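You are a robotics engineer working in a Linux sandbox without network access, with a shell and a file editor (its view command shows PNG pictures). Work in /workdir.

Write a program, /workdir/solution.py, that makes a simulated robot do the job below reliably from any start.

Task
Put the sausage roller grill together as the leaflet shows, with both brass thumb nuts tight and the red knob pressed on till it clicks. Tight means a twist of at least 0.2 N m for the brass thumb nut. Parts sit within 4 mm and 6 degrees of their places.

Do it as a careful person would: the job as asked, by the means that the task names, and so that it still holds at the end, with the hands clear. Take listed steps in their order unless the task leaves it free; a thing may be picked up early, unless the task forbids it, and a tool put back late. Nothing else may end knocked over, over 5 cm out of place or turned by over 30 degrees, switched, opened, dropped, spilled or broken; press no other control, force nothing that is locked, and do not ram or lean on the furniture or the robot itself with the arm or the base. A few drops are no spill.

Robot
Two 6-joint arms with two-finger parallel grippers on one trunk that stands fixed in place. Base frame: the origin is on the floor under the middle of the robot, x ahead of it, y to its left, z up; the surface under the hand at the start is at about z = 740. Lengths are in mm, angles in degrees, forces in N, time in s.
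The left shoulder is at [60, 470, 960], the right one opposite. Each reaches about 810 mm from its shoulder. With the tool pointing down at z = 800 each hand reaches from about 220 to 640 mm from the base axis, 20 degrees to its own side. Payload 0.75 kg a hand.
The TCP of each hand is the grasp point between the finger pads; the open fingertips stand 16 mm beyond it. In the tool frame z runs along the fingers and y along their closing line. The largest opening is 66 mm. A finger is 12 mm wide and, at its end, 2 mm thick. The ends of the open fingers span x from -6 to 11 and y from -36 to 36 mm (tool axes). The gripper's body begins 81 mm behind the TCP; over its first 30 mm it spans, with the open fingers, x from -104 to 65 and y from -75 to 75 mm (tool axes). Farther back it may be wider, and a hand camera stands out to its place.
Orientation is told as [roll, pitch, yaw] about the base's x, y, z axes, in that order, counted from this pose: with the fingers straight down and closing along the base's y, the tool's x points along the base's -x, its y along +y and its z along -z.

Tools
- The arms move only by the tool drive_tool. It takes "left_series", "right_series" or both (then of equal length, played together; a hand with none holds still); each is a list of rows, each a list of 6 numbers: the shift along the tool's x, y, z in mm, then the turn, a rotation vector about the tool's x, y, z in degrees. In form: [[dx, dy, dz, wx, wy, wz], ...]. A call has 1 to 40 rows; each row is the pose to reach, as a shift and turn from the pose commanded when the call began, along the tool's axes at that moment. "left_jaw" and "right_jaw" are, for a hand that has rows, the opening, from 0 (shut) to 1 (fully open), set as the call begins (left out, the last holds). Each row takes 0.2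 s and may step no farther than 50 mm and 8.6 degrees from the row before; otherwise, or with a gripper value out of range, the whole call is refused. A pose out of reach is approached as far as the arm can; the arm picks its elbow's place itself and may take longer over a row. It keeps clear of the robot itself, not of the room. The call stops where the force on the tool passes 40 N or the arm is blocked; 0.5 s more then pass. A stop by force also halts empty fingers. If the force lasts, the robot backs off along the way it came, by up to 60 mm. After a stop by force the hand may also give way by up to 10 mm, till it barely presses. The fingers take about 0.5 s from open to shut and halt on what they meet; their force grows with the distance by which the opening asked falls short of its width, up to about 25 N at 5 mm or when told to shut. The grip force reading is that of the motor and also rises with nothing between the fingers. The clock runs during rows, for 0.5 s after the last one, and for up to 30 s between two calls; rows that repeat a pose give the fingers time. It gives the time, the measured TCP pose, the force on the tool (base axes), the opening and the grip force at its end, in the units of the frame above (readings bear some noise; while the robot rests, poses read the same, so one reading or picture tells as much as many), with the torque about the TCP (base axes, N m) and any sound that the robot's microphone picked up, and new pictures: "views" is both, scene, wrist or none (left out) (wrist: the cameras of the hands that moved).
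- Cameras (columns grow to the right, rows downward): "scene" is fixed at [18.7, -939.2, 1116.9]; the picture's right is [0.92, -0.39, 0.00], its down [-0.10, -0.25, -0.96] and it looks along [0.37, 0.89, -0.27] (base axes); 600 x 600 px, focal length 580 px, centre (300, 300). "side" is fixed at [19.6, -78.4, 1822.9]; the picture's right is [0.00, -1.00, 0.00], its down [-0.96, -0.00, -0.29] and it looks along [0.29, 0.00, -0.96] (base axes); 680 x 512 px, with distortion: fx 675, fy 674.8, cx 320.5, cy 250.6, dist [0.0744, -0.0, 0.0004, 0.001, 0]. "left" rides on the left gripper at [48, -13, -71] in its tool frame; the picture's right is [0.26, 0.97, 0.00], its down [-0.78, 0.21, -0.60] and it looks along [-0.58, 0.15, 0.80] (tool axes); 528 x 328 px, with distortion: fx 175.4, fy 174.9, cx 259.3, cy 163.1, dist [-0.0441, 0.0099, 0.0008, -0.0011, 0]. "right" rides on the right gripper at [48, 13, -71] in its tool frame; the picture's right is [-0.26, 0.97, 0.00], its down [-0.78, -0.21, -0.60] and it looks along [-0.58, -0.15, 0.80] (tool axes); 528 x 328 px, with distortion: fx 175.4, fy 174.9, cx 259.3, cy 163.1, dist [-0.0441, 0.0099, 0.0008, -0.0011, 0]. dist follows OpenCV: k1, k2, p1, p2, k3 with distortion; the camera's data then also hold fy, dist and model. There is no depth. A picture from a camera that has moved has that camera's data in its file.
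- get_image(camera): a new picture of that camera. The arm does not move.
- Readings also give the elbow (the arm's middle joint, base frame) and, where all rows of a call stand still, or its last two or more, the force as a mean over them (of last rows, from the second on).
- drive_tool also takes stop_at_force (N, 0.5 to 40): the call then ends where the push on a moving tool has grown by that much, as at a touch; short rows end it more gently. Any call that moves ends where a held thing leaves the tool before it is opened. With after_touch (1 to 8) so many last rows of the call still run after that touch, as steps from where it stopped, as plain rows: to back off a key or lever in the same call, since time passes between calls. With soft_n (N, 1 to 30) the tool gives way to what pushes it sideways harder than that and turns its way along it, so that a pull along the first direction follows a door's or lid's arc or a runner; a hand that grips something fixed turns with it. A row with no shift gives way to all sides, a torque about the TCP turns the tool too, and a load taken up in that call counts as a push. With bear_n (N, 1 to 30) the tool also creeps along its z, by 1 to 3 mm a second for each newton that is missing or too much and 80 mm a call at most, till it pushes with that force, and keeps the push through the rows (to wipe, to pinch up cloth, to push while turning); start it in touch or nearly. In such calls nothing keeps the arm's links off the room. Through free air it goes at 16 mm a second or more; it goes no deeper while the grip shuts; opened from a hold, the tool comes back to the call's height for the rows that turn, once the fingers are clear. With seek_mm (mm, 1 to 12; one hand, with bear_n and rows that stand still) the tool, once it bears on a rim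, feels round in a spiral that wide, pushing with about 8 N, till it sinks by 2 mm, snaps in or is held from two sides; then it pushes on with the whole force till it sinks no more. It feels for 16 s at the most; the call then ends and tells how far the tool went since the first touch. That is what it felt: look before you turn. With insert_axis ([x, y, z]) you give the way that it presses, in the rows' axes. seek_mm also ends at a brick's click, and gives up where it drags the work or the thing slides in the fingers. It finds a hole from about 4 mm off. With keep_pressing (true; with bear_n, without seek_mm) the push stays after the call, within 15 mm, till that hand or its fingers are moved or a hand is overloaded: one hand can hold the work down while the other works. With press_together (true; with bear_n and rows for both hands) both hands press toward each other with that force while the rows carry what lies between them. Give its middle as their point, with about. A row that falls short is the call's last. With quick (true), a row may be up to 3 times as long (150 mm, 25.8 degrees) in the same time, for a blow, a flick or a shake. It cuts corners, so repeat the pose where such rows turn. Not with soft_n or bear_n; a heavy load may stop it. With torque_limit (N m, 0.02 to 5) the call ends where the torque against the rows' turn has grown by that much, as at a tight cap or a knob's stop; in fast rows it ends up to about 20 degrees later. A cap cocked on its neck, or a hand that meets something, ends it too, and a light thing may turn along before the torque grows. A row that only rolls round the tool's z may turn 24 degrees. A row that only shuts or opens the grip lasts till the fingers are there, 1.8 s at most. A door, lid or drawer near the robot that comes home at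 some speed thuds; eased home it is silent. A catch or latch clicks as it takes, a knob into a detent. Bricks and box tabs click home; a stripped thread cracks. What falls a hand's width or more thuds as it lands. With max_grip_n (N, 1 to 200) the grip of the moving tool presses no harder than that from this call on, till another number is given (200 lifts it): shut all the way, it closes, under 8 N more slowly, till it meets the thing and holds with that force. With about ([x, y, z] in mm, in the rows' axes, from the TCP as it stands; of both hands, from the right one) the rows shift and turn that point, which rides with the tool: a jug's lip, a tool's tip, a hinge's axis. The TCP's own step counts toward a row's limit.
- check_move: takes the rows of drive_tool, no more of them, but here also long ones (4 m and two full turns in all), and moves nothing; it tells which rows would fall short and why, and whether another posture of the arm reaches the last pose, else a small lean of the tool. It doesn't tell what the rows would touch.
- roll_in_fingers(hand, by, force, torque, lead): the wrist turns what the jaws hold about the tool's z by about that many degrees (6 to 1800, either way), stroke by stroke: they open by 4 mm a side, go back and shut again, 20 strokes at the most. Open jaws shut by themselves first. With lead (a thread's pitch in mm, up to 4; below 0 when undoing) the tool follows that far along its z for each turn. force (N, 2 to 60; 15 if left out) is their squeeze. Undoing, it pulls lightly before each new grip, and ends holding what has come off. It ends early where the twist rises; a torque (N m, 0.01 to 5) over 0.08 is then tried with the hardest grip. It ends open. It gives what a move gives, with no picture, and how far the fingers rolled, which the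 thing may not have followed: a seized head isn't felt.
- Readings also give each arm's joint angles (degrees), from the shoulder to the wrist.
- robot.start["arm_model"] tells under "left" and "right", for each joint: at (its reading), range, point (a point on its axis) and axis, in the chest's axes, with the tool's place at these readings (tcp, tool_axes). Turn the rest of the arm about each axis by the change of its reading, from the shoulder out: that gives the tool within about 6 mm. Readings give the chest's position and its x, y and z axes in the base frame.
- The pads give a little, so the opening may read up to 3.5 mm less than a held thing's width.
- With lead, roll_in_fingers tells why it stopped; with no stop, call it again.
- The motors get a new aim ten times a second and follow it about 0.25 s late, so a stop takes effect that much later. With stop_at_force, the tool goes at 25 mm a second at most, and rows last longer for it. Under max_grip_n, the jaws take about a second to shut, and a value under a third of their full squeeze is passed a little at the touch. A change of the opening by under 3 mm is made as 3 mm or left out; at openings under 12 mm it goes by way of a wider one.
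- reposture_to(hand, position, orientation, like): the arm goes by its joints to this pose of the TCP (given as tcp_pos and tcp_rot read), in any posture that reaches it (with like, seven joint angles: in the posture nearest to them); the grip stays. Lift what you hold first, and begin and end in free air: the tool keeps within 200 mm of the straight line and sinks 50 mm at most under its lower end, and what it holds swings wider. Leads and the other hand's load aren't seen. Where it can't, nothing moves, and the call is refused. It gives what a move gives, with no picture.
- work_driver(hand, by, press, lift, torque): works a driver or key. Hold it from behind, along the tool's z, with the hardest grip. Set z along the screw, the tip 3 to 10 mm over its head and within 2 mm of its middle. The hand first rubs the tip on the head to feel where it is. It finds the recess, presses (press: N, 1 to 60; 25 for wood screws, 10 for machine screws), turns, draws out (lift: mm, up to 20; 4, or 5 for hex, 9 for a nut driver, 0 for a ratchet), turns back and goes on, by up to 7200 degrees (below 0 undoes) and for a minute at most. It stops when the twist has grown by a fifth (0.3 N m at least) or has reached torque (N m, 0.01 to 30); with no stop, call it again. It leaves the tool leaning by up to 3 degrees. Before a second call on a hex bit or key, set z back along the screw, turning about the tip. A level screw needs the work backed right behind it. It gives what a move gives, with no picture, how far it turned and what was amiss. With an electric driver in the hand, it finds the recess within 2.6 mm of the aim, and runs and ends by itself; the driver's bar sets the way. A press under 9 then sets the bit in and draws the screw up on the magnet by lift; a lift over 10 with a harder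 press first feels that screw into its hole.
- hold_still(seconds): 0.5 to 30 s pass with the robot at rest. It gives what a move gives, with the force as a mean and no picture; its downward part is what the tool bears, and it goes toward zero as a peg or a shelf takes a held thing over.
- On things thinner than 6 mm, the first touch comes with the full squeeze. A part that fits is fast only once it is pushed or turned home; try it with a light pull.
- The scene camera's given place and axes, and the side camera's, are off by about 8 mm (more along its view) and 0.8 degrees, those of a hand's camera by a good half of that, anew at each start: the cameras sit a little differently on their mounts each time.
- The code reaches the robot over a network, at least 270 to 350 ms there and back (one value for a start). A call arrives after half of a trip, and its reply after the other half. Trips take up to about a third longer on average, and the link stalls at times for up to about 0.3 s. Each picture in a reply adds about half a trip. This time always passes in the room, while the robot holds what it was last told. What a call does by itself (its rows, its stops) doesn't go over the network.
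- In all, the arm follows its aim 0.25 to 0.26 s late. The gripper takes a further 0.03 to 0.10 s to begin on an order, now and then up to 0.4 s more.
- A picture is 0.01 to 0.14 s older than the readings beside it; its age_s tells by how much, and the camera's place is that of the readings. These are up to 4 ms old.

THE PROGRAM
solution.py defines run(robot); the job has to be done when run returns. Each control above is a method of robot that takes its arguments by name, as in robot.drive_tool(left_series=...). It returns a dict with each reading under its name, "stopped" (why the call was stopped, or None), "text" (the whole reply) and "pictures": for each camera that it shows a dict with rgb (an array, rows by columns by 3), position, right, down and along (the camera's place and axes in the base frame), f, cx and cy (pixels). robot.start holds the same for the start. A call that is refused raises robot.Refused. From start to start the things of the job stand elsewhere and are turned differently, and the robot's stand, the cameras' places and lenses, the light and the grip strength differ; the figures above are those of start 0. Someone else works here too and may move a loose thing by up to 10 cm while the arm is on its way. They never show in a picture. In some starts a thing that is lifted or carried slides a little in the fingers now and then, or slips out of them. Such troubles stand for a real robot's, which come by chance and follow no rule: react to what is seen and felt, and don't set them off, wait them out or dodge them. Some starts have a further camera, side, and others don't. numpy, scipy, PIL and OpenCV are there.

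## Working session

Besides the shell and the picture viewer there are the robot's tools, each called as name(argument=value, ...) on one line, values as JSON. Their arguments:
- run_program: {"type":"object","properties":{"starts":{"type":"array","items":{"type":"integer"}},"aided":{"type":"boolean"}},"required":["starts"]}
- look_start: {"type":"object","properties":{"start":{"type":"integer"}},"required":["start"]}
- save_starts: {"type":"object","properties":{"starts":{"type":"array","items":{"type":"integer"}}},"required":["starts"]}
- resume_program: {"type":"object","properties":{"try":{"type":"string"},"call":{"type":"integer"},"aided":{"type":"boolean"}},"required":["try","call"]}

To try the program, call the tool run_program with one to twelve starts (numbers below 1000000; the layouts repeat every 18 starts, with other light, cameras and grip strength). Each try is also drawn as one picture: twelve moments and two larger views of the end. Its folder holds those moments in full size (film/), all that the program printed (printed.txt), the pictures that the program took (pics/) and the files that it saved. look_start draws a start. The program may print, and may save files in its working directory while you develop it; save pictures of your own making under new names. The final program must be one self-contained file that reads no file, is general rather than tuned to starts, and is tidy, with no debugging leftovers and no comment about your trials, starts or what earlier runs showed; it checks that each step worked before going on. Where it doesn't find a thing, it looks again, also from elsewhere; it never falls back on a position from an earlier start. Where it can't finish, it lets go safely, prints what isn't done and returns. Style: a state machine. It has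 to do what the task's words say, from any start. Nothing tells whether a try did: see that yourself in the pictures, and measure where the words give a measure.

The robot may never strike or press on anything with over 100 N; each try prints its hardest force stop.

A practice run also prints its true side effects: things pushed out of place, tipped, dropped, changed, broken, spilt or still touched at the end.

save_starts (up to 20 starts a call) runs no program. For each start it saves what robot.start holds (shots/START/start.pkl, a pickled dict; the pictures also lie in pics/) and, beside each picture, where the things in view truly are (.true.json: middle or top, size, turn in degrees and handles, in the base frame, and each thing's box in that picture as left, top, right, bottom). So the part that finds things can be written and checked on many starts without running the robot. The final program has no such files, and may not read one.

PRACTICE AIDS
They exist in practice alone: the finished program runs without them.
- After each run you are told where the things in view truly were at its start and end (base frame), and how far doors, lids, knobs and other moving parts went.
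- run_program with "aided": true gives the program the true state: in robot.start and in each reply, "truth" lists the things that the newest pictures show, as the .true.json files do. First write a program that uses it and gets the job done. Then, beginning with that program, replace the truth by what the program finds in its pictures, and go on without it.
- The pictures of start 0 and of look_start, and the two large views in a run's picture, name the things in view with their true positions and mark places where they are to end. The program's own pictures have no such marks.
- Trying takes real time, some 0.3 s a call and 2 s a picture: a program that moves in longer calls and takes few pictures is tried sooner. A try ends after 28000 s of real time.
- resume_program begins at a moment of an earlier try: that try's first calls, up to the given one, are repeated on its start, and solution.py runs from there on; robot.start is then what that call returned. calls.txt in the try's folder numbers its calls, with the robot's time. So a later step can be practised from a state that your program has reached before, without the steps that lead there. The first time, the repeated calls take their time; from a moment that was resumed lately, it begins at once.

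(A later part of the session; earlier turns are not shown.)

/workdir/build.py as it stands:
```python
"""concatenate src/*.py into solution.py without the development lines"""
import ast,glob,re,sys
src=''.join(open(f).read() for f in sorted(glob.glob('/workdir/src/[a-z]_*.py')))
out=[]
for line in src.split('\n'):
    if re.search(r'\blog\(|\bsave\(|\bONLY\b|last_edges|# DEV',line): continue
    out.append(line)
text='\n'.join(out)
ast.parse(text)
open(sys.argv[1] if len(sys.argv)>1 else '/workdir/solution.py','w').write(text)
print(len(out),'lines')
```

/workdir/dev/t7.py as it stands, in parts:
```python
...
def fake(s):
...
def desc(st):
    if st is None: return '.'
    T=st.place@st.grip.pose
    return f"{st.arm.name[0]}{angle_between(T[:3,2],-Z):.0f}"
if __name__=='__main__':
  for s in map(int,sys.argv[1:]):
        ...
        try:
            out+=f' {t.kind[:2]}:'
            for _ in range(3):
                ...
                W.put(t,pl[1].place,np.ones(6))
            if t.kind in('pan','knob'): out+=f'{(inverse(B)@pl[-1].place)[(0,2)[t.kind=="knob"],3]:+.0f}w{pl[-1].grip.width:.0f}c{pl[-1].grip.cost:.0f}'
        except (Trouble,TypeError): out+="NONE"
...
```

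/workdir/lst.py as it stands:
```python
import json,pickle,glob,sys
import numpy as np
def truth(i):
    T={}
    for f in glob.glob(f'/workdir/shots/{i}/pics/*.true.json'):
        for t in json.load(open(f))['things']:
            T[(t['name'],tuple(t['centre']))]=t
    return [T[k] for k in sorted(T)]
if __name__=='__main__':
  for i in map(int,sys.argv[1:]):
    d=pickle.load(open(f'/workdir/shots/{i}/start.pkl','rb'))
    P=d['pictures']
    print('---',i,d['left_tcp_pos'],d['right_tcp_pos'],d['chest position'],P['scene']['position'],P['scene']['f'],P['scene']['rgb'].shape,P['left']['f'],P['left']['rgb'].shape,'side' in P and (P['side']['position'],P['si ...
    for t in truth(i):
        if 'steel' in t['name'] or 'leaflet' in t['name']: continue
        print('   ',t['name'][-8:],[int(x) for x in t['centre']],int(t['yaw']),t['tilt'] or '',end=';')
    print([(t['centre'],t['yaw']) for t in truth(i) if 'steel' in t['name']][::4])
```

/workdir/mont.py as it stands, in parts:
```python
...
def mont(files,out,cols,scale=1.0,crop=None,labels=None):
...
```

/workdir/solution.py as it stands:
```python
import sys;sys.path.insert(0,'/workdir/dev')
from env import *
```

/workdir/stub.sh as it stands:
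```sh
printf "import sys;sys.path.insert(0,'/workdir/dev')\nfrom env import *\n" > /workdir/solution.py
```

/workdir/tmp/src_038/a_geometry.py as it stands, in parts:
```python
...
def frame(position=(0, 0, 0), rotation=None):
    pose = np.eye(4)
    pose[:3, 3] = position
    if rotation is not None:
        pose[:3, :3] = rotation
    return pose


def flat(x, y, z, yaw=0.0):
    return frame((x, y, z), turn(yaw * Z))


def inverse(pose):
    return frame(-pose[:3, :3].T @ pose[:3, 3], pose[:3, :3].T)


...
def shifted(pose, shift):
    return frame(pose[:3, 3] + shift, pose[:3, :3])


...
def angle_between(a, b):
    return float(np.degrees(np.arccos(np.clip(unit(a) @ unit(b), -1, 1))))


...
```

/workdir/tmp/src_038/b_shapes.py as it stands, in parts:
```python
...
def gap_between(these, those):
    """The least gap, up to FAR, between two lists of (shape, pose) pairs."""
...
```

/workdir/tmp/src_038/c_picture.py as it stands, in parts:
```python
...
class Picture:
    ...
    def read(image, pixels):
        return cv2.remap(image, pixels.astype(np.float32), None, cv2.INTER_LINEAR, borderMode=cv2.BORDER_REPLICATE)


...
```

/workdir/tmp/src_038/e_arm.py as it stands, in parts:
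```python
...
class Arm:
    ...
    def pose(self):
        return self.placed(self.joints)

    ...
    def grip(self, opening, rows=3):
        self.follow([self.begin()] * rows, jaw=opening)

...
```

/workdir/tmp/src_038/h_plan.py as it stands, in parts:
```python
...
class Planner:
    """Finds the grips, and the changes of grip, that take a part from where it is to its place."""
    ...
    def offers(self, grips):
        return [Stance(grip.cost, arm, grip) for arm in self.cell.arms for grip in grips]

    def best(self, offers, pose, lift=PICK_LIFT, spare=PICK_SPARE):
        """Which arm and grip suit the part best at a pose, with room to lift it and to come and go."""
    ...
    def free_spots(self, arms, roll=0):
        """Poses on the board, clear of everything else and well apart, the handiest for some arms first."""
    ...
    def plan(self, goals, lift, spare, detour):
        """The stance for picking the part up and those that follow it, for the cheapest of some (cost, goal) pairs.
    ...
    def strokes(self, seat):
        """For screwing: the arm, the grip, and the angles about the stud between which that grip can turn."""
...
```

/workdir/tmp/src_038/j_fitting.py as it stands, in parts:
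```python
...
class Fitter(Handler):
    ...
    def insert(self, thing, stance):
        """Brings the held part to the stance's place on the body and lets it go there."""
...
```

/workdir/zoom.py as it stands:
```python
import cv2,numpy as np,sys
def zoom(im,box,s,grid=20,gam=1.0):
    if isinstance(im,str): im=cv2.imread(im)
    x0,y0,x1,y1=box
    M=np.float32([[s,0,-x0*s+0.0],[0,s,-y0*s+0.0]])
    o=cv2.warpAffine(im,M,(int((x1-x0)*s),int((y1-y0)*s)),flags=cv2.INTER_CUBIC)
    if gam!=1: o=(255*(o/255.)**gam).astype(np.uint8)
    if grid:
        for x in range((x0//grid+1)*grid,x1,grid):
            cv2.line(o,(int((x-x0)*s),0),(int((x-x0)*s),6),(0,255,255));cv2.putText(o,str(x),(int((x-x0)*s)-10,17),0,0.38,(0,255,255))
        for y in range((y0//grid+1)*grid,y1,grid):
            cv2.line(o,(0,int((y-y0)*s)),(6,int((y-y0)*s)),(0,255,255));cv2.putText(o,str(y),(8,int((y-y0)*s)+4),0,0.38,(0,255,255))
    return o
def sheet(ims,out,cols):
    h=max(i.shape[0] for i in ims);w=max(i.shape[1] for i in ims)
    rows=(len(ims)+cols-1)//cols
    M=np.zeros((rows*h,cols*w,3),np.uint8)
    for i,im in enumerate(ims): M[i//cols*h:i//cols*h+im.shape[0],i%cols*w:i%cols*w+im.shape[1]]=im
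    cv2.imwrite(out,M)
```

```bash
cd /workdir; export OMP_NUM_THREADS=1 OPENBLAS_NUM_THREADS=1
cat > dev/t60.py <<'E'
# planner on made-up layouts: body turned and shifted.  usage: t60.py base:yaw[:dx:dy] ...
from t7 import *
import env
env.log=lambda *a:None
def case(s,yaw,dx,dy):
    C=fake(s);W=C.world;b=C.board.position
    W.put(C.body,flat(b[0]+dx,b[1]+dy,752,yaw),np.ones(6))
    near=[t for t in W.things if t.kind not in('board','body') and gap_between([(t.shape,t.pose)],[(C.body.shape,C.body.pose)])<1]
    for t in near:
        if t.kind in('nut','knob'): W.put(t,next(Planner(C,t).free_spots([C.right])),np.ones(6))
    B=C.body.pose;out=f'{s}:{yaw}:{dx}:{dy} {"".join(t.kind[0].upper() for t in near)}';t0=time.time()
    slots=sorted(SLOTS,key=lambda x:-x*np.sign(B[:2,0]@(1,.5)))
    jobs=[(W.all('pan')[0],[(0,(-2.5,32.5,46)),(1.5,(-11,32.5,46)),(2.5,(-43,32.5,46))],70,6)]+[(r,[(0,(x,32.5,83.5))],42,4) for r,x in zip(W.all('roller'),slots)]+[(b,[(0,(0,y,108))],32,8) for b,y in zip(W.all('bar'),WALLS)]+[(b,[(0,(-90,y,126))],14,8) for b,y in zip(W.all('nut'),WALLS)]+[(W.all('knob')[0],[(0,(-45.3,-95,63)),(2,(-45.3,-95,69))],18,7)]
    for t,gs,lift,spare in jobs:
        P=Planner(C,t)
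        try:
            out+=f' {t.kind[:2]}:'
            for _ in range(3):
                pl=P.plan([(c,B@frame(g)) for c,g in gs],lift,spare,3+8*_);out+='>'.join(map(desc,pl[-1:]))
                if pl[-1]: break
                W.put(t,pl[1].place,np.ones(6))
            if t.kind in('pan','knob'): out+=f'{(inverse(B)@pl[-1].place)[(0,2)[t.kind=="knob"],3]:+.0f}w{pl[-1].grip.width:.0f}'
        except (Trouble,TypeError,AttributeError): out+="NONE"
        g=gs[0][1]
        if t.kind in POKES: st=P.best(P.offers(POKES[t.kind]),B@frame(g),10);out+='!'+(desc(st) if st.arm else 'NONE')
        if t.kind=='nut':
            g=(*g[:2],118.5)
            try: a,gr,hi,lo=P.strokes(B@frame(g));out+=f'@{a.name[0]}{angle_between(gr.pose[:3,2],-Z):.0f}/{hi-lo:.0f}'
            except Trouble: out+='@NONE'
        W.put(t,B@frame(g),np.ones(6))
    print(out,round(time.time()-t0),flush=True)
if __name__=='__main__':
    for a in sys.argv[1:]: case(*(list(map(int,a.split(':')))+[10,0])[:4])
E
python build.py; cp solution.py tmp/sol_039.py; rm -rf tmp/src_039; cp -r src tmp/src_039
python - <<'E'
import numpy as np
r=np.random.default_rng(1);c=[]
for y in range(0,360,30):
    for s in (1,16,9,15,5,17): c.append(f'{s}:{int((y+r.integers(0,30)+180)%360-180)}:{r.integers(-20,26)}:{r.integers(-10,25)}')
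r.shuffle(c);open('/workdir/tmp/cases.txt','w').write(' '.join(c))
E
cd dev; nohup nice -n 19 python t60.py $(cat ../tmp/cases.txt) > ../tmp/t60.txt 2>&1 &
sleep 100; cat /workdir/tmp/t60.txt; cd /workdir; python -c "
import ast,sys
src=open('solution.py').read();t=ast.parse(src)
for f in ast.walk(t):
    if isinstance(f,ast.FunctionDef):
        st={n.id for n in ast.walk(f) if isinstance(n,ast.Name) and isinstance(n.ctx,ast.Store)};ld={n.id for n in ast.walk(f) if isinstance(n,ast.Name) and isinstance(n.ctx,ast.Load)}
        u=st-ld-{'_'}
        if u: print(f.name,u)
names={n.id for n in ast.walk(t) if isinstance(n,ast.Name) and isinstance(n.ctx,ast.Load)}|{n.attr for n in ast.walk(t) if isinstance(n,ast.Attribute) and isinstance(n.ctx,ast.Load)}
for n in ast.walk(t):
    if isinstance(n,(ast.FunctionDef,ast.ClassDef)) and n.name not in names and not n.name.startswith('__'): print('unused def',n.name)
    if isinstance(n,ast.Attribute) and isinstance(n.ctx,ast.Store) and n.attr not in names: print('unused attr',n.attr)
for n in t.body:
    if isinstance(n,ast.Assign):
        for m in ast.walk(n):
            if isinstance(m,ast.Name) and isinstance(m.ctx,ast.Store) and m.id not in names: print('unused const',m.id)
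print(max(map(len,src.split('\n'))))
"
```

```text
2038 lines
9:-64:18:1  pa:.l5-43w26!l6 ro:l22 ro:r36 ro:r36 ro:r36 ro:r36 ba:l30 ba:l50 nu:r30@l5/108 nu:l25@l45/108 kn:r10+63w35!r12 43
16:-11:-13:5  pa:r0-2w26!r0 ro:r22 ro:r22 ro:r10 ro:r10 ro:l44 ba:r0 ba:.r30 nu:r20@r0/330 nu:r15@r15/108 kn:r0+63w35!r0 30
candidates {'score'}
133
```

run_program(starts=[1801,2704,3605,4506,5408,6312,7213,8115,9016,9910,10800,11714])

```text
start 1801: the program ran to its end; ended at 1147 s after 485 calls; force stops 0; side effects: none; picture: runs/039_start1801/film.png
truly, at the start (base frame, mm): roller grill body middle [520.0, -61.0, 818.0], turned -90.0 degrees; grease pan middle [548.0, -295.0, 762.0], turned -90.0 degrees; steel roller middle [395.0, 215.0, 774.0], turned -90.0 degrees; steel roller middle [453.0, 215.0, 774.0], turned -90.0 degrees; steel roller middle [511.0, 215.0, 774.0], turned -90.0 degrees; steel roller middle [569.0, 215.0, 774.0], turned -90.0 degrees; steel roller middle [627.0, 215.0, 774.0], turned -90.0 degrees; black keeper bar middle [550.0, -412.0, 757.0], turned -90.0 degrees; black keeper bar middle [550.0, -462.0, 757.0], turned -90.0 degrees; brass thumb nut middle [362.0, -126.0, 760.0], turned 179.0 degrees; brass thumb nut middle [366.0, -383.0, 760.0], turned -99.0 degrees; red heat knob middle [370.0, -442.0, 763.0], turned -14.0 degrees; roller cradle middle [510.0, 215.0, 764.0], turned -90.0 degrees; blue prep board middle [510.0, -60.0, 746.0], turned -90.0 degrees
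truly, at the end (base frame, mm): roller grill body middle [520.0, -60.0, 818.0], turned -90.0 degrees; grease pan middle [507.0, -27.0, 808.0], turned -90.0 degrees; steel roller middle [488.0, -29.0, 836.0], turned -90.0 degrees; steel roller middle [521.0, -29.0, 836.0], turned -90.0 degrees; steel roller middle [553.0, -28.0, 836.0], turned -90.0 degrees; steel roller middle [586.0, -27.0, 836.0], turned -90.0 degrees; steel roller middle [455.0, -28.0, 836.0], turned -90.0 degrees; black keeper bar middle [520.0, -113.0, 865.0], turned -90.0 degrees; black keeper bar middle [521.0, 57.0, 865.0], turned 90.0 degrees; brass thumb nut middle [430.0, -113.0, 879.0], turned 144.0 degrees; brass thumb nut middle [430.0, 57.0, 879.0], turned 19.0 degrees; red heat knob middle [475.0, -155.0, 826.0], turned 86.0 degrees; roller cradle middle [509.0, 215.0, 764.0], turned -90.0 degrees
Done: the pan
Done: roller 1
Done: roller 2
Done: roller 3
Done: roller 4
Done: roller 5
Done: bar 1
Done: bar 2
Done: nut 1
Done: nut 2
Done: the knob
The grill is put together.

start 2704: the program ran to its end; ended at 1188 s after 527 calls; force stops 0; side effects: none; picture: runs/039_start2704/film.png
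truly, at the start (base frame, mm): roller grill body middle [461.0, -111.0, 818.0], turned -90.0 degrees; grease pan middle [489.0, -346.0, 762.0], turned -90.0 degrees; steel roller middle [337.0, 165.0, 774.0], turned -90.0 degrees; steel roller middle [395.0, 165.0, 774.0], turned -90.0 degrees; steel roller middle [453.0, 164.0, 774.0], turned -90.0 degrees; steel roller middle [511.0, 164.0, 774.0], turned -90.0 degrees; steel roller middle [569.0, 164.0, 774.0], turned -90.0 degrees; black keeper bar middle [599.0, -468.0, 757.0], turned -94.0 degrees; black keeper bar middle [490.0, -513.0, 757.0], turned -90.0 degrees; brass thumb nut middle [308.0, -251.0, 760.0], turned -76.0 degrees; brass thumb nut middle [352.0, -363.0, 760.0], turned 82.0 degrees; red heat knob middle [338.0, -499.0, 763.0], turned -147.0 degrees; roller cradle middle [452.0, 164.0, 764.0], turned -90.0 degrees; blue prep board middle [451.0, -111.0, 746.0], turned -90.0 degrees
truly, at the end (base frame, mm): roller grill body middle [461.0, -111.0, 818.0], turned -90.0 degrees; grease pan middle [447.0, -78.0, 808.0], turned -91.0 degrees; steel roller middle [429.0, -79.0, 836.0], turned 90.0 degrees; steel roller middle [462.0, -79.0, 836.0], turned -90.0 degrees; steel roller middle [495.0, -79.0, 836.0], turned -90.0 degrees; steel roller middle [527.0, -77.0, 836.0], turned -91.0 degrees; steel roller middle [396.0, -78.0, 836.0], turned -91.0 degrees; black keeper bar middle [460.0, -163.0, 865.0], turned -90.0 degrees; black keeper bar middle [463.0, 8.0, 865.0], turned 89.0 degrees; brass thumb nut middle [370.0, -162.0, 879.0], turned -71.0 degrees; brass thumb nut middle [372.0, 8.0, 879.0], turned 7.0 degrees; red heat knob middle [415.0, -205.0, 826.0], turned -35.0 degrees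; roller cradle middle [453.0, 165.0, 764.0], turned -90.0 degrees; blue prep board middle [451.0, -111.0, 746.0], turned -90.0 degrees
Done: the pan
Done: roller 1
Done: roller 2
Done: roller 3
Done: roller 4
Done: roller 5
Done: bar 1
Done: bar 2
Done: nut 1
Done: nut 2
Done: the knob
The grill is put together.

start 3605: the program ran to its end; ended at 1014 s after 451 calls; force stops 0; side effects: none; picture: runs/039_start3605/film.png
truly, at the start (base frame, mm): roller grill body middle [420.0, -61.0, 818.0], turned -90.0 degrees; grease pan middle [448.0, -295.0, 762.0], turned -90.0 degrees; steel roller middle [295.0, 215.0, 774.0], turned -90.0 degrees; steel roller middle [353.0, 215.0, 774.0], turned -90.0 degrees; steel roller middle [411.0, 215.0, 774.0], turned -90.0 degrees; steel roller middle [469.0, 215.0, 774.0], turned -90.0 degrees; steel roller middle [527.0, 215.0, 774.0], turned -90.0 degrees; black keeper bar middle [450.0, -412.0, 757.0], turned -90.0 degrees; black keeper bar middle [450.0, -462.0, 757.0], turned -90.0 degrees; brass thumb nut middle [270.0, -159.0, 760.0], turned -76.0 degrees; brass thumb nut middle [292.0, -320.0, 760.0], turned -90.0 degrees; red heat knob middle [312.0, -415.0, 763.0], turned -120.0 degrees; blue prep board middle [410.0, -60.0, 746.0], turned -90.0 degrees; roller cradle middle [410.0, 215.0, 764.0], turned -90.0 degrees; roller grill leaflet middle [698.0, -105.0, 873.0], turned -92.0 degrees
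truly, at the end (base frame, mm): roller grill body middle [420.0, -60.0, 818.0], turned -90.0 degrees; grease pan middle [407.0, -27.0, 808.0], turned -90.0 degrees; steel roller middle [387.0, -27.0, 836.0], turned -90.0 degrees; steel roller middle [421.0, -29.0, 836.0], turned -90.0 degrees; steel roller middle [453.0, -27.0, 836.0], turned -90.0 degrees; steel roller middle [486.0, -29.0, 836.0], turned -90.0 degrees; steel roller middle [354.0, -27.0, 836.0], turned -90.0 degrees; black keeper bar middle [419.0, -113.0, 865.0], turned -90.0 degrees; black keeper bar middle [421.0, 58.0, 865.0], turned 90.0 degrees; brass thumb nut middle [330.0, -113.0, 879.0], turned -37.0 degrees; brass thumb nut middle [330.0, 57.0, 879.0], turned -20.0 degrees; red heat knob middle [375.0, -155.0, 826.0], turned -34.0 degrees; roller cradle middle [410.0, 215.0, 764.0], turned -90.0 degrees
Done: the pan
Done: roller 1
Done: roller 2
Done: roller 3
Done: roller 4
Done: roller 5
Done: bar 1
Done: bar 2
Done: nut 1
Done: nut 2
Done: the knob
The grill is put together.

start 4506: the program ran to its end; ended at 1167 s after 513 calls; force stops 0; side effects: none; picture: runs/039_start4506/film.png
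truly, at the start (base frame, mm): roller grill body middle [468.0, -72.0, 818.0], turned -90.0 degrees; grease pan middle [498.0, -295.0, 762.0], turned -90.0 degrees; steel roller middle [345.0, 215.0, 774.0], turned -90.0 degrees; steel roller middle [403.0, 215.0, 774.0], turned -90.0 degrees; steel roller middle [461.0, 215.0, 774.0], turned -90.0 degrees; steel roller middle [519.0, 215.0, 774.0], turned -90.0 degrees; steel roller middle [577.0, 215.0, 774.0], turned -90.0 degrees; black keeper bar middle [500.0, -412.0, 757.0], turned -90.0 degrees; black keeper bar middle [500.0, -462.0, 757.0], turned -90.0 degrees; brass thumb nut middle [322.0, -138.0, 760.0], turned -174.0 degrees; brass thumb nut middle [341.0, -343.0, 760.0], turned -19.0 degrees; red heat knob middle [345.0, -438.0, 763.0], turned 130.0 degrees; blue prep board middle [460.0, -60.0, 746.0], turned -90.0 degrees; roller cradle middle [460.0, 215.0, 764.0], turned -90.0 degrees
truly, at the end (base frame, mm): roller grill body middle [459.0, -52.0, 818.0], turned -90.0 degrees; grease pan middle [446.0, -18.0, 808.0], turned -90.0 degrees; steel roller middle [427.0, -19.0, 836.0], turned -90.0 degrees; steel roller middle [459.0, -21.0, 836.0], turned -90.0 degrees; steel roller middle [493.0, -21.0, 836.0], turned -90.0 degrees; steel roller middle [526.0, -20.0, 836.0], turned -90.0 degrees; steel roller middle [393.0, -21.0, 836.0], turned -90.0 degrees; black keeper bar middle [458.0, -104.0, 865.0], turned -90.0 degrees; black keeper bar middle [460.0, 66.0, 865.0], turned -90.0 degrees; brass thumb nut middle [369.0, -104.0, 879.0], turned -110.0 degrees; brass thumb nut middle [369.0, 66.0, 879.0], turned 50.0 degrees; red heat knob middle [413.0, -146.0, 826.0], turned -140.0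 degrees; roller cradle middle [452.0, 233.0, 764.0], turned -90.0 degrees
Done: the pan
Done: roller 1
Done: roller 2
Done: roller 3
Done: roller 4
Done: roller 5
Done: bar 1
Done: bar 2
Done: nut 1
Trouble in fasten: the fingers did not get to the nut
Trouble in fasten: the grip on the nut missed
Done: nut 2
Done: the knob
The grill is put together.

start 5408: the program ran to its end; ended at 1090 s after 480 calls; force stops 0; side effects: none; picture: runs/039_start5408/film.png
truly, at the start (base frame, mm): roller grill body middle [468.0, -99.0, 818.0], turned -90.0 degrees; grease pan middle [497.0, -333.0, 762.0], turned -90.0 degrees; steel roller middle [341.0, 176.0, 774.0], turned -90.0 degrees; steel roller middle [399.0, 176.0, 774.0], turned -90.0 degrees; steel roller middle [457.0, 176.0, 774.0], turned -90.0 degrees; steel roller middle [515.0, 177.0, 774.0], turned -90.0 degrees; steel roller middle [573.0, 177.0, 774.0], turned -90.0 degrees; black keeper bar middle [500.0, -450.0, 757.0], turned -90.0 degrees; black keeper bar middle [500.0, -500.0, 757.0], turned -90.0 degrees; brass thumb nut middle [305.0, -124.0, 760.0], turned -12.0 degrees; brass thumb nut middle [349.0, -380.0, 760.0], turned 51.0 degrees; red heat knob middle [325.0, -507.0, 763.0], turned 36.0 degrees; blue prep board middle [458.0, -99.0, 746.0], turned -90.0 degrees; roller cradle middle [457.0, 176.0, 764.0], turned -90.0 degrees
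truly, at the end (base frame, mm): roller grill body middle [468.0, -99.0, 818.0], turned -90.0 degrees; grease pan middle [454.0, -67.0, 808.0], turned -90.0 degrees; steel roller middle [436.0, -67.0, 836.0], turned 90.0 degrees; steel roller middle [469.0, -68.0, 836.0], turned -90.0 degrees; steel roller middle [500.0, -65.0, 836.0], turned -90.0 degrees; steel roller middle [534.0, -67.0, 836.0], turned -90.0 degrees; steel roller middle [402.0, -65.0, 836.0], turned -90.0 degrees; black keeper bar middle [469.0, -151.0, 865.0], turned -90.0 degrees; black keeper bar middle [468.0, 19.0, 865.0], turned 90.0 degrees; brass thumb nut middle [378.0, -152.0, 879.0], turned -14.0 degrees; brass thumb nut middle [378.0, 18.0, 879.0], turned 0.0 degrees; red heat knob middle [424.0, -194.0, 826.0], turned 145.0 degrees; roller cradle middle [458.0, 176.0, 764.0], turned -90.0 degrees
Done: the pan
Done: roller 1
Done: roller 2
Done: roller 3
Done: roller 4
Done: roller 5
Done: bar 1
Done: bar 2
Done: nut 1
Done: nut 2
Done: the knob
The grill is put together.

start 6312: the program ran to its end; ended at 1045 s after 458 calls; force stops 0; side effects: none; picture: runs/039_start6312/film.png
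truly, at the start (base frame, mm): roller grill body middle [413.0, -61.0, 818.0], turned -89.0 degrees; grease pan middle [445.0, -295.0, 762.0], turned -89.0 degrees; steel roller middle [284.0, 213.0, 774.0], turned -89.0 degrees; steel roller middle [342.0, 213.0, 774.0], turned -89.0 degrees; steel roller middle [400.0, 214.0, 774.0], turned -89.0 degrees; steel roller middle [458.0, 215.0, 774.0], turned -89.0 degrees; steel roller middle [516.0, 216.0, 774.0], turned -89.0 degrees; black keeper bar middle [432.0, -400.0, 757.0], turned 88.0 degrees; black keeper bar middle [450.0, -462.0, 757.0], turned -89.0 degrees; brass thumb nut middle [269.0, -178.0, 760.0], turned -132.0 degrees; brass thumb nut middle [289.0, -322.0, 760.0], turned -89.0 degrees; red heat knob middle [294.0, -397.0, 763.0], turned -89.0 degrees; blue prep board middle [403.0, -61.0, 746.0], turned -89.0 degrees; roller cradle middle [399.0, 214.0, 764.0], turned -89.0 degrees; roller grill leaflet middle [699.0, -114.0, 873.0], turned -93.0 degrees
truly, at the end (base frame, mm): roller grill body middle [414.0, -61.0, 818.0], turned -89.0 degrees; grease pan middle [400.0, -27.0, 808.0], turned -90.0 degrees; steel roller middle [381.0, -28.0, 836.0], turned -89.0 degrees; steel roller middle [414.0, -30.0, 836.0], turned -89.0 degrees; steel roller middle [446.0, -26.0, 836.0], turned -89.0 degrees; steel roller middle [480.0, -27.0, 836.0], turned -89.0 degrees; steel roller middle [347.0, -28.0, 836.0], turned -89.0 degrees; black keeper bar middle [414.0, -113.0, 865.0], turned 90.0 degrees; black keeper bar middle [413.0, 57.0, 865.0], turned 91.0 degrees; brass thumb nut middle [324.0, -114.0, 879.0], turned -108.0 degrees; brass thumb nut middle [322.0, 55.0, 879.0], turned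 -173.0 degrees; red heat knob middle [370.0, -156.0, 826.0], turned -7.0 degrees; roller cradle middle [400.0, 215.0, 764.0], turned -89.0 degrees
Done: the pan
Done: roller 1
Done: roller 2
Done: roller 3
Done: roller 4
Done: roller 5
Done: bar 1
Done: bar 2
Done: nut 1
Trouble in fetch: the nut has been moved
Done: nut 2
Done: the knob
The grill is put together.

start 7213: the program ran to its end; ended at 1052 s after 438 calls; force stops 0; side effects: none; picture: runs/039_start7213/film.png
truly, at the start (base frame, mm): roller grill body middle [452.0, -92.0, 818.0], turned -91.0 degrees; grease pan middle [476.0, -327.0, 762.0], turned -91.0 degrees; steel roller middle [332.0, 186.0, 774.0], turned -91.0 degrees; steel roller middle [390.0, 185.0, 774.0], turned -91.0 degrees; steel roller middle [448.0, 183.0, 774.0], turned -91.0 degrees; steel roller middle [506.0, 182.0, 774.0], turned -91.0 degrees; steel roller middle [564.0, 181.0, 774.0], turned -91.0 degrees; black keeper bar middle [573.0, -451.0, 757.0], turned 84.0 degrees; black keeper bar middle [475.0, -494.0, 757.0], turned -91.0 degrees; brass thumb nut middle [299.0, -56.0, 760.0], turned 137.0 degrees; brass thumb nut middle [403.0, -443.0, 760.0], turned -102.0 degrees; red heat knob middle [333.0, -473.0, 763.0], turned -53.0 degrees; roller cradle middle [448.0, 183.0, 764.0], turned -91.0 degrees; blue prep board middle [442.0, -91.0, 746.0], turned -91.0 degrees
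truly, at the end (base frame, mm): roller grill body middle [452.0, -92.0, 818.0], turned -91.0 degrees; grease pan middle [439.0, -59.0, 808.0], turned -91.0 degrees; steel roller middle [421.0, -58.0, 836.0], turned -91.0 degrees; steel roller middle [453.0, -60.0, 836.0], turned -91.0 degrees; steel roller middle [486.0, -59.0, 836.0], turned -91.0 degrees; steel roller middle [519.0, -62.0, 836.0], turned -91.0 degrees; steel roller middle [386.0, -59.0, 836.0], turned -91.0 degrees; black keeper bar middle [452.0, -144.0, 865.0], turned 89.0 degrees; black keeper bar middle [455.0, 26.0, 865.0], turned 89.0 degrees; brass thumb nut middle [361.0, -143.0, 879.0], turned 148.0 degrees; brass thumb nut middle [365.0, 27.0, 879.0], turned -28.0 degrees; red heat knob middle [406.0, -186.0, 826.0], turned 46.0 degrees; roller cradle middle [446.0, 183.0, 764.0], turned -91.0 degrees
Done: the pan
Done: roller 1
Done: roller 2
Done: roller 3
Done: roller 4
Done: roller 5
Done: bar 1
Done: bar 2
Done: nut 1
Done: nut 2
Done: the knob
The grill is put together.

start 8115: the program ran to its end; ended at 1373 s after 639 calls; force stops 0; side effects: none; picture: runs/039_start8115/film.png
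truly, at the start (base frame, mm): roller grill body middle [470.0, -111.0, 818.0], turned -90.0 degrees; grease pan middle [498.0, -345.0, 762.0], turned -90.0 degrees; steel roller middle [345.0, 165.0, 774.0], turned -90.0 degrees; steel roller middle [403.0, 165.0, 774.0], turned -90.0 degrees; steel roller middle [461.0, 165.0, 774.0], turned -90.0 degrees; steel roller middle [519.0, 165.0, 774.0], turned -90.0 degrees; steel roller middle [577.0, 165.0, 774.0], turned -90.0 degrees; black keeper bar middle [500.0, -462.0, 757.0], turned -90.0 degrees; black keeper bar middle [500.0, -512.0, 757.0], turned -90.0 degrees; brass thumb nut middle [306.0, -206.0, 760.0], turned -54.0 degrees; brass thumb nut middle [339.0, -498.0, 760.0], turned -157.0 degrees; red heat knob middle [320.0, -426.0, 763.0], turned -163.0 degrees; blue prep board middle [460.0, -110.0, 746.0], turned -90.0 degrees; roller cradle middle [460.0, 165.0, 764.0], turned -90.0 degrees; roller grill leaflet middle [741.0, -72.0, 873.0], turned -88.0 degrees
truly, at the end (base frame, mm): roller grill body middle [471.0, -109.0, 818.0], turned -91.0 degrees; grease pan middle [458.0, -76.0, 808.0], turned -91.0 degrees; steel roller middle [439.0, -77.0, 836.0], turned -91.0 degrees; steel roller middle [472.0, -75.0, 836.0], turned -91.0 degrees; steel roller middle [505.0, -76.0, 836.0], turned -91.0 degrees; steel roller middle [538.0, -77.0, 836.0], turned -91.0 degrees; steel roller middle [405.0, -77.0, 836.0], turned -90.0 degrees; black keeper bar middle [470.0, -162.0, 865.0], turned -91.0 degrees; black keeper bar middle [473.0, 9.0, 865.0], turned 89.0 degrees; brass thumb nut middle [380.0, -161.0, 879.0], turned -104.0 degrees; brass thumb nut middle [382.0, 9.0, 879.0], turned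 -86.0 degrees; red heat knob middle [425.0, -203.0, 826.0], turned -74.0 degrees; roller cradle middle [458.0, 165.0, 764.0], turned -90.0 degrees; blue prep board middle [460.0, -110.0, 746.0], turned -90.0 degrees
Done: the pan
Done: roller 1
Done: roller 2
Done: roller 3
Done: roller 4
Done: roller 5
Done: bar 1
Trouble in fit: bar 2 is not in its place
Done: bar 2
Done: nut 1
Done: nut 2
Done: the knob
The grill is put together.

start 9016: the program ran to its end; ended at 1392 s after 673 calls; force stops 0; side effects: none; picture: runs/039_start9016/film.png
truly, at the start (base frame, mm): roller grill body middle [534.0, -161.0, 818.0], turned -93.0 degrees; grease pan middle [548.0, -395.0, 762.0], turned -90.0 degrees; steel roller middle [395.0, 115.0, 774.0], turned -90.0 degrees; steel roller middle [453.0, 115.0, 774.0], turned -90.0 degrees; steel roller middle [511.0, 115.0, 774.0], turned -90.0 degrees; steel roller middle [569.0, 115.0, 774.0], turned -90.0 degrees; steel roller middle [627.0, 115.0, 774.0], turned -90.0 degrees; black keeper bar middle [550.0, -512.0, 757.0], turned -90.0 degrees; black keeper bar middle [550.0, -562.0, 757.0], turned -90.0 degrees; brass thumb nut middle [341.0, -169.0, 752.0], turned -151.0 degrees; brass thumb nut middle [376.0, -427.0, 760.0], turned -146.0 degrees; red heat knob middle [365.0, -501.0, 763.0], turned 44.0 degrees; roller cradle middle [510.0, 115.0, 764.0], turned -90.0 degrees; blue prep board middle [510.0, -160.0, 746.0], turned -90.0 degrees
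truly, at the end (base frame, mm): roller grill body middle [534.0, -161.0, 818.0], turned -93.0 degrees; grease pan middle [522.0, -129.0, 808.0], turned -94.0 degrees; steel roller middle [395.0, 115.0, 774.0], turned -90.0 degrees; steel roller middle [453.0, 115.0, 774.0], turned -90.0 degrees; steel roller middle [507.0, 114.0, 778.0], turned -88.0 degrees; steel roller middle [568.0, -130.0, 836.0], turned -93.0 degrees; steel roller middle [603.0, -132.0, 836.0], turned -93.0 degrees; black keeper bar middle [550.0, -512.0, 757.0], turned -90.0 degrees; black keeper bar middle [550.0, -562.0, 757.0], turned -90.0 degrees; brass thumb nut middle [341.0, -169.0, 752.0], turned -151.0 degrees; brass thumb nut middle [376.0, -427.0, 760.0], turned -146.0 degrees; red heat knob middle [365.0, -501.0, 763.0], turned 44.0 degrees; blue prep board middle [510.0, -160.0, 746.0], turned -90.0 degrees
Done: the pan
Done: roller 1
Done: roller 2
Trouble in fetch: stopped in row 4 (left hand): the held thing left the tool; the commanded pose is now the measured one
Trouble in recover: the roller was not found
Trouble in recover: the roller was not found
Trouble in recover: the roller was not found
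Trouble in recover: the roller was not found
Trouble in recover: the roller was not found
Trouble in recover: the roller was not found
Trouble in recover: the roller was not found
Not done: roller 3, roller 4, roller 5, bar 1, bar 2, nut 1, nut 2, the knob

start 9910: the program ran to its end; ended at 284 s after 142 calls; force stops 0; side effects: none; picture: runs/039_start9910/film.png
truly, at the start (base frame, mm): roller grill body middle [533.0, -95.0, 818.0], turned 80.0 degrees; grease pan middle [549.0, -346.0, 762.0], turned -90.0 degrees; steel roller middle [392.0, 163.0, 774.0], turned -90.0 degrees; steel roller middle [450.0, 163.0, 774.0], turned -90.0 degrees; steel roller middle [508.0, 164.0, 774.0], turned -90.0 degrees; steel roller middle [566.0, 164.0, 774.0], turned -90.0 degrees; steel roller middle [624.0, 165.0, 774.0], turned -90.0 degrees; black keeper bar middle [552.0, -463.0, 757.0], turned -90.0 degrees; black keeper bar middle [553.0, -513.0, 757.0], turned -90.0 degrees; brass thumb nut middle [381.0, 9.0, 760.0], turned 5.0 degrees; brass thumb nut middle [405.0, -506.0, 760.0], turned -64.0 degrees; red heat knob middle [390.0, -377.0, 763.0], turned 43.0 degrees; roller cradle middle [507.0, 164.0, 764.0], turned -90.0 degrees; blue prep board middle [509.0, -111.0, 746.0], turned -90.0 degrees
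truly, at the end (base frame, mm): roller grill body middle [533.0, -95.0, 818.0], turned 80.0 degrees; grease pan middle [573.0, -136.0, 808.0], turned 79.0 degrees; steel roller middle [392.0, 163.0, 774.0], turned -90.0 degrees; steel roller middle [450.0, 163.0, 774.0], turned -90.0 degrees; steel roller middle [508.0, 164.0, 774.0], turned -90.0 degrees; steel roller middle [566.0, 164.0, 774.0], turned -90.0 degrees; steel roller middle [624.0, 165.0, 774.0], turned -90.0 degrees; black keeper bar middle [552.0, -463.0, 757.0], turned -90.0 degrees; black keeper bar middle [553.0, -513.0, 757.0], turned -90.0 degrees; brass thumb nut middle [381.0, 9.0, 760.0], turned 5.0 degrees; brass thumb nut middle [405.0, -506.0, 760.0], turned -64.0 degrees; red heat knob middle [390.0, -377.0, 763.0], turned 43.0 degrees; roller cradle middle [507.0, 164.0, 764.0], turned -90.0 degrees
Trouble in fit: the pan is not in its place
Trouble in fetch: no way was found to bring the pan to its place
Trouble in fetch: no way was found to bring the pan to its place
Trouble in fetch: no way was found to bring the pan to its place
Trouble in fetch: no way was found to bring the pan to its place
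Trouble in fetch: no way was found to bring the pan to its place
Trouble in fetch: no way was found to bring the pan to its place
Trouble in fetch: no way was found to bring the pan to its place
Not done: the pan, roller 1, roller 2, roller 3, roller 4, roller 5, bar 1, bar 2, nut 1, nut 2, the knob

start 10800: the program ran to its end; ended at 1390 s after 661 calls; force stops 0; side effects: none; picture: runs/039_start10800/film.png
truly, at the start (base frame, mm): roller grill body middle [412.0, -67.0, 818.0], turned 167.0 degrees; grease pan middle [448.0, -295.0, 762.0], turned -90.0 degrees; steel roller middle [295.0, 215.0, 774.0], turned -90.0 degrees; steel roller middle [353.0, 215.0, 774.0], turned -90.0 degrees; steel roller middle [411.0, 215.0, 774.0], turned -90.0 degrees; steel roller middle [469.0, 215.0, 774.0], turned -90.0 degrees; steel roller middle [527.0, 215.0, 774.0], turned -90.0 degrees; black keeper bar middle [450.0, -412.0, 757.0], turned -90.0 degrees; black keeper bar middle [450.0, -462.0, 757.0], turned -90.0 degrees; brass thumb nut middle [266.0, -227.0, 760.0], turned -48.0 degrees; brass thumb nut middle [272.0, -346.0, 760.0], turned 149.0 degrees; red heat knob middle [293.0, -439.0, 763.0], turned -131.0 degrees; roller cradle middle [410.0, 215.0, 764.0], turned -90.0 degrees; blue prep board middle [410.0, -60.0, 746.0], turned -90.0 degrees; roller grill leaflet middle [692.0, -14.0, 873.0], turned -88.0 degrees
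truly, at the end (base frame, mm): roller grill body middle [412.0, -67.0, 818.0], turned 167.0 degrees; grease pan middle [447.0, -61.0, 808.0], turned 167.0 degrees; steel roller middle [428.0, -139.0, 836.0], turned 167.0 degrees; steel roller middle [436.0, -106.0, 836.0], turned -13.0 degrees; steel roller middle [451.0, -42.0, 836.0], turned 167.0 degrees; steel roller middle [460.0, -9.0, 836.0], turned 167.0 degrees; steel roller middle [443.0, -73.0, 836.0], turned 167.0 degrees; black keeper bar middle [362.0, -55.0, 865.0], turned -12.0 degrees; black keeper bar middle [526.0, -93.0, 865.0], turned 167.0 degrees; brass thumb nut middle [381.0, 32.0, 879.0], turned -128.0 degrees; brass thumb nut middle [547.0, -5.0, 879.0], turned 33.0 degrees; red heat knob middle [330.0, -2.0, 826.0], turned -144.0 degrees; roller cradle middle [412.0, 216.0, 764.0], turned -90.0 degrees
Done: the pan
Done: roller 1
Done: roller 2
Done: roller 3
Done: roller 4
Done: roller 5
Done: bar 1
Done: bar 2
Done: nut 1
Done: nut 2
Done: the knob
The grill is put together.

start 11714: the program ran to its end; ended at 1116 s after 554 calls; force stops 0; side effects: none; picture: runs/039_start11714/film.png
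truly, at the start (base frame, mm): roller grill body middle [478.0, -78.0, 818.0], turned 11.0 degrees; grease pan middle [498.0, -345.0, 762.0], turned -90.0 degrees; steel roller middle [345.0, 165.0, 774.0], turned -90.0 degrees; steel roller middle [403.0, 165.0, 774.0], turned -90.0 degrees; steel roller middle [461.0, 165.0, 774.0], turned -90.0 degrees; steel roller middle [519.0, 165.0, 774.0], turned -90.0 degrees; steel roller middle [577.0, 165.0, 774.0], turned -90.0 degrees; black keeper bar middle [500.0, -462.0, 757.0], turned -90.0 degrees; black keeper bar middle [500.0, -512.0, 757.0], turned -90.0 degrees; brass thumb nut middle [306.0, -284.0, 760.0], turned 27.0 degrees; brass thumb nut middle [342.0, -370.0, 760.0], turned -90.0 degrees; red heat knob middle [345.0, -445.0, 763.0], turned -90.0 degrees; blue prep board middle [460.0, -110.0, 746.0], turned -90.0 degrees; roller cradle middle [460.0, 165.0, 764.0], turned -90.0 degrees
truly, at the end (base frame, mm): roller grill body middle [478.0, -78.0, 818.0], turned 11.0 degrees; grease pan middle [450.0, -97.0, 808.0], turned 11.0 degrees; steel roller middle [451.0, -116.0, 836.0], turned -169.0 degrees; steel roller middle [439.0, -51.0, 836.0], turned 11.0 degrees; steel roller middle [434.0, -19.0, 836.0], turned 11.0 degrees; steel roller middle [445.0, -84.0, 836.0], turned -169.0 degrees; steel roller middle [458.0, -149.0, 836.0], turned 11.0 degrees; black keeper bar middle [574.0, -132.0, 822.0], turned -71.0 degrees; black keeper bar middle [530.0, -68.0, 865.0], turned -169.0 degrees; brass thumb nut middle [306.0, -284.0, 760.0], turned 27.0 degrees; brass thumb nut middle [342.0, -370.0, 760.0], turned -90.0 degrees; red heat knob middle [345.0, -445.0, 763.0], turned -90.0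 degrees; roller cradle middle [460.0, 165.0, 764.0], turned -90.0 degrees; blue prep board middle [460.0, -110.0, 746.0], turned -90.0 degrees
Done: the pan
Done: roller 1
Done: roller 2
Done: roller 3
Done: roller 4
Done: roller 5
Trouble in fit: the bar lies too badly in the fingers
Trouble in fit: the bar would not go in
Trouble in fetch: the bar has been moved
Trouble in fit: bar 1 is not in its place
Done: bar 1
Trouble in fetch: no way was found to bring bar 2 to its place
Trouble in fetch: no way was found to bring bar 2 to its place
Trouble in fetch: no way was found to bring bar 2 to its place
Trouble in fetch: no way was found to bring bar 2 to its place
Trouble in fetch: no way was found to bring bar 2 to its place
Trouble in fetch: no way was found to bring bar 2 to its place
Trouble in fetch: no way was found to bring bar 2 to its place
Trouble in fetch: no way was found to bring bar 2 to its place
Not done: bar 2, nut 1, nut 2, the knob
```

```bash
cd /workdir
ls runs/039_start9016; ls runs/039_start9016/pics | head -5; ls runs/039_start9016/pics | wc -l; sed -n '100,104p' runs/039_start9016/calls.txt | cut -c1-300; grep -c . tmp/t60.txt; grep NONE tmp/t60.txt | cut -c1-190; pgrep -f t60.py
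```

```text
calls.txt
film
film.png
pics
printed.txt
solution.py
000_left.json
000_left.png
000_right.json
000_right.png
000_scene.json
544
100 221.4 s drive_tool
101 226.4 s drive_tool
102 226.7 s get_image
103 228.4 s drive_tool
104 228.7 s get_image
50
17:81:-7:8 N pa:r5-3w26!r0 ro:l0 ro:l10 ro:l14 ro:l14 ro:l22 ba:r40 ba:r20 nu:r20@r30/108 nu:r0@l0/330 kn:NONE!l24 49
16:135:20:6  pa:r10-2w26!r12 ro:r20 ro:r22 ro:r10 ro:r10 ro:r10 ba:l50 ba:r0 nu:r30@r45/108 nu:r0@r0/324 kn:NONE!r30 36
1:117:-8:15  pa:r5-2w26!r6 ro:r10 ro:l41 ro:l40 ro:l30 ro:l20 ba:l40 ba:r0 nu:r30@r45/102 nu:r0@r0/330 kn:NONE!r30 32
1:-110:21:17  pa:.r25-43w2!r12 ro:l36 ro:r36 ro:r28 ro:r22 ro:r14 ba:r20 ba:.r50 nu:.l20@l30/108 nu:r60@NONE kn:r30+63w35!l12 50
16:165:25:16  pa:.r0-43w2!r0 ro:r22 ro:r28 ro:r10 ro:r14 ro:r14 ba:r20 ba:r0 nu:r40@r50/84 nu:r10@r5/108 kn:NONE!r36 37
9:102:3:0  pa:r10-3w26!r6 ro:l14 ro:r28 ro:r22 ro:r14 ro:r14 ba:l50 ba:r10 nu:r30@r40/96 nu:r25@r0/330 kn:NONE!NONE 33
1:87:-11:7 N pa:r0-2w26!r0 ro:l22 ro:r22 ro:r20 ro:r10 ro:r14 ba:.r30 ba:r0 nu:r20@r15/108 nu:r0@r0/330 kn:NONE!r24 36
9:-94:-19:7 N pa:.l10-43w26!l12 ro:l22 ro:r36 ro:r28 ro:r22 ro:r22 ba:r20 ba:.r50 nu:r35@l0/330 nu:NONE@l50/84 kn:r20+63w35!l0 40
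11363
```

```bash
cd /workdir/runs/039_start9016; ls pics | grep png | sed -n '50,75p' | tr '\n' ' '; cat pics/$(ls pics | grep json | sed -n 60p) | tr -d ' \n' | cut -c1-700; echo; awk '{print $1,$2,$4}' calls.txt | sed -n '128,175p' | tr '\n' ';'; cat /workdir/mont.py
```

```text
145_right.png 151_right.png 155_right.png 159_right.png 161_right.png 167_right.png 171_left.png 173_left.png 178_left.png 184_left.png 186_right.png 188_right.png 196_right.png 199_right.png 203_right.png 206_right.png 212_right.png 216_left.png 218_left.png 225_left.png 233_right.png 236_left.png 238_left.png 242_right.png 244_left.png 246_right.png {"position":[356.2,-81.6,1040.8],"right":[-0.1153,0.7589,0.6409],"down":[0.9796,-0.0199,0.1999],"along":[0.1645,0.6509,-0.7411],"f":175.4,"cx":259.3,"cy":163.1,"fy":174.9,"dist":[-0.0441,0.0099,0.0008,-0.0011,0],"model":"radial","age_s":0.104}

128 278.8 drive_tool;129 280.1 drive_tool;130 280.4 get_image;131 286.6 drive_tool;132 286.9 get_image;133 289.6 drive_tool;134 292.0 drive_tool;135 293.7 drive_tool;136 295.1 drive_tool;137 295.4 get_image;138 302.7 drive_tool;139 307.7 drive_tool;140 308.0 get_image;141 309.8 drive_tool;142 310.1 get_image;143 311.8 drive_tool;144 313.0 drive_tool;145 314.8 drive_tool;146 316.2 drive_tool;147 316.6 get_image;148 319.6 drive_tool;149 327.6 drive_tool;150 329.7 drive_tool;151 331.3 drive_tool;152 331.6 get_image;153 333.7 drive_tool;154 334.0 get_image;155 335.7 drive_tool;156 336.1 get_image;157 337.9 drive_tool;158 339.2 drive_tool;159 340.4 drive_tool;160 342.2 drive_tool;161 344.3 drive_tool;162 346.3 drive_tool;163 346.6 get_image;164 352.0 drive_tool;165 357.0 drive_tool;166 357.3 get_image;167 359.1 drive_tool;168 360.3 drive_tool;169 361.6 drive_tool;170 361.9 get_image;171 367.8 drive_tool;172 368.2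 get_image;173 370.8 drive_tool;174 373.3 drive_tool;175 375.7 drive_tool;import sys,cv2,numpy as np
def mont(files,out,cols,scale=1.0,crop=None,labels=None):
    ims=[]
    for i,f in enumerate(files):
        im=cv2.imread(f) if isinstance(f,str) else f
        if im is None: im=np.zeros((10,10,3),np.uint8)
        if crop: im=im[crop[1]:crop[3],crop[0]:crop[2]]
        im=cv2.resize(im,None,fx=scale,fy=scale,interpolation=cv2.INTER_CUBIC if scale>1 else cv2.INTER_AREA)
        cv2.putText(im,str(labels[i] if labels else i),(3,14),0,0.5,(0,255,255),1)
        ims.append(im)
    h=max(i.shape[0] for i in ims);w=max(i.shape[1] for i in ims)
    rows=(len(ims)+cols-1)//cols
    M=np.zeros((rows*h,cols*w,3),np.uint8)
    for i,im in enumerate(ims):
        M[i//cols*h:i//cols*h+im.shape[0],i%cols*w:i%cols*w+im.shape[1]]=im
    cv2.imwrite(out,M)
```

```bash
cd /workdir; cat > dev/pp.py <<'E'
# pp.py run cols scale picnumber...  (program pictures of a built run; next picture at or after each number)
import sys,glob,re;sys.path.insert(0,'/workdir')
from mont import mont
fs=sorted(glob.glob(f'/workdir/runs/{sys.argv[1]}*/pics/*.png'),key=lambda f:int(f.split('/')[-1].split('_')[0]));num=[int(f.split('/')[-1].split('_')[0]) for f in fs]
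sel=[]
for a in sys.argv[4:]:
    if '-' in a: lo,hi=map(int,a.split('-'));sel+=[i for i,n in enumerate(num) if lo<=n<=hi]
    else: sel.append(next(i for i,n in enumerate(num) if n>=int(a)))
mont([fs[i] for i in sel],'/workdir/tmp/a.png',int(sys.argv[2]),float(sys.argv[3]),labels=[fs[i].split('/')[-1][:-4] for i in sel])
E
python dev/pp.py 039_start9016 3 0.9 216 218 225 233 236 238; ls runs/039_start9016/film; sed -n '1,3p' runs/039_start9016/calls.txt
```

```text
00_0s.png
01_42s.png
02_80s.png
03_161s.png
04_233s.png
05_328s.png
06_458s.png
07_641s.png
08_840s.png
09_1037s.png
10_1215s.png
11_1392s.png
1 4.9 s drive_tool
2 6.3 s drive_tool
3 6.6 s get_image
```

View /workdir/tmp/a.png

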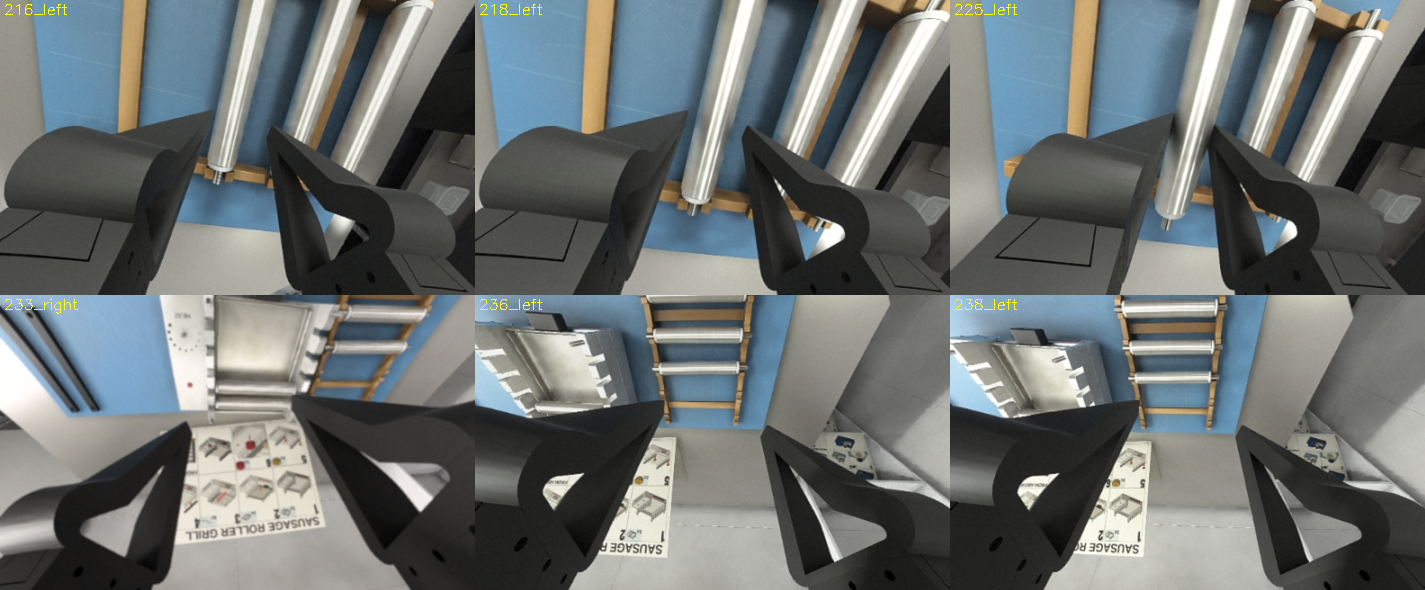

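```bash
cd /workdir; ls runs/039_start9910/pics | grep png | tr '\n' ' ' | sed 's/.png//g'; echo; ls runs/039_start11714/pics | grep png | tr '\n' ' ' | sed 's/.png//g; s/_right/r/g; s/_left/l/g'
```

```text
000_left 000_right 000_scene 000_side 004_right 006_left 009_left 011_right 015_left 018_right 022_right 025_right 027_right 030_right 032_right 035_right 038_right 041_right 044_right 047_right 049_right 056_right 060_right 069_right 073_right 075_right 080_right 082_right 086_right 089_right 091_right 100_right 102_right 109_right 111_right 118_right 120_right 127_right 129_right 136_right 138_right 145_right 147_right 153_right 156_right 162_right 164_right 
000l 000r 000_scene 000_side 004r 008l 011l 015r 018r 021r 023r 026r 028r 031r 033r 036r 039r 041r 047r 050r 052r 054r 058r 061r 063r 066r 072r 075l 077l 084l 088l 091l 093l 099l 102l 104l 108l 113l 115r 118r 123r 127r 129r 132r 137r 141l 143l 152l 157l 159r 161r 168r 171r 173r 176r 181r 185l 187l 193l 198l 200r 202r 208r 211r 216r 219r 224r 226l 229l 233l 238l 241r 243r 249r 252r 254r 257r 262r 264r 266r 273r 275r 281r 284r 286r 290r 292r 295r 298r 300r 306r 311r 316r 318r 321r 326r 331r 333r 335r 338r 340r 344r 347r 349r 351r 354r 359r 361r 363r 370r 374r 377r 379r 384r 386r 388r 395r 401r 404r 406r 408r 415r 420r 423r 425r 430r 435r 437r 439r 441r 448r 450r 452r 454r 458r 460r 464r 467r 471r 473r 478r 480r 483l 487r 489r 491r 493r 495r 498l 505r 508l 510l 514r 516r 519r 521r 525r 528r 531r 534r 536r 538r 543r 550r 552r 559r 561r 567r 569r 575r 577r 583r 585r 592r 594r 600r 602r 
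```

```bash
cd /workdir; sh stub.sh
```

```text
(no output)
```

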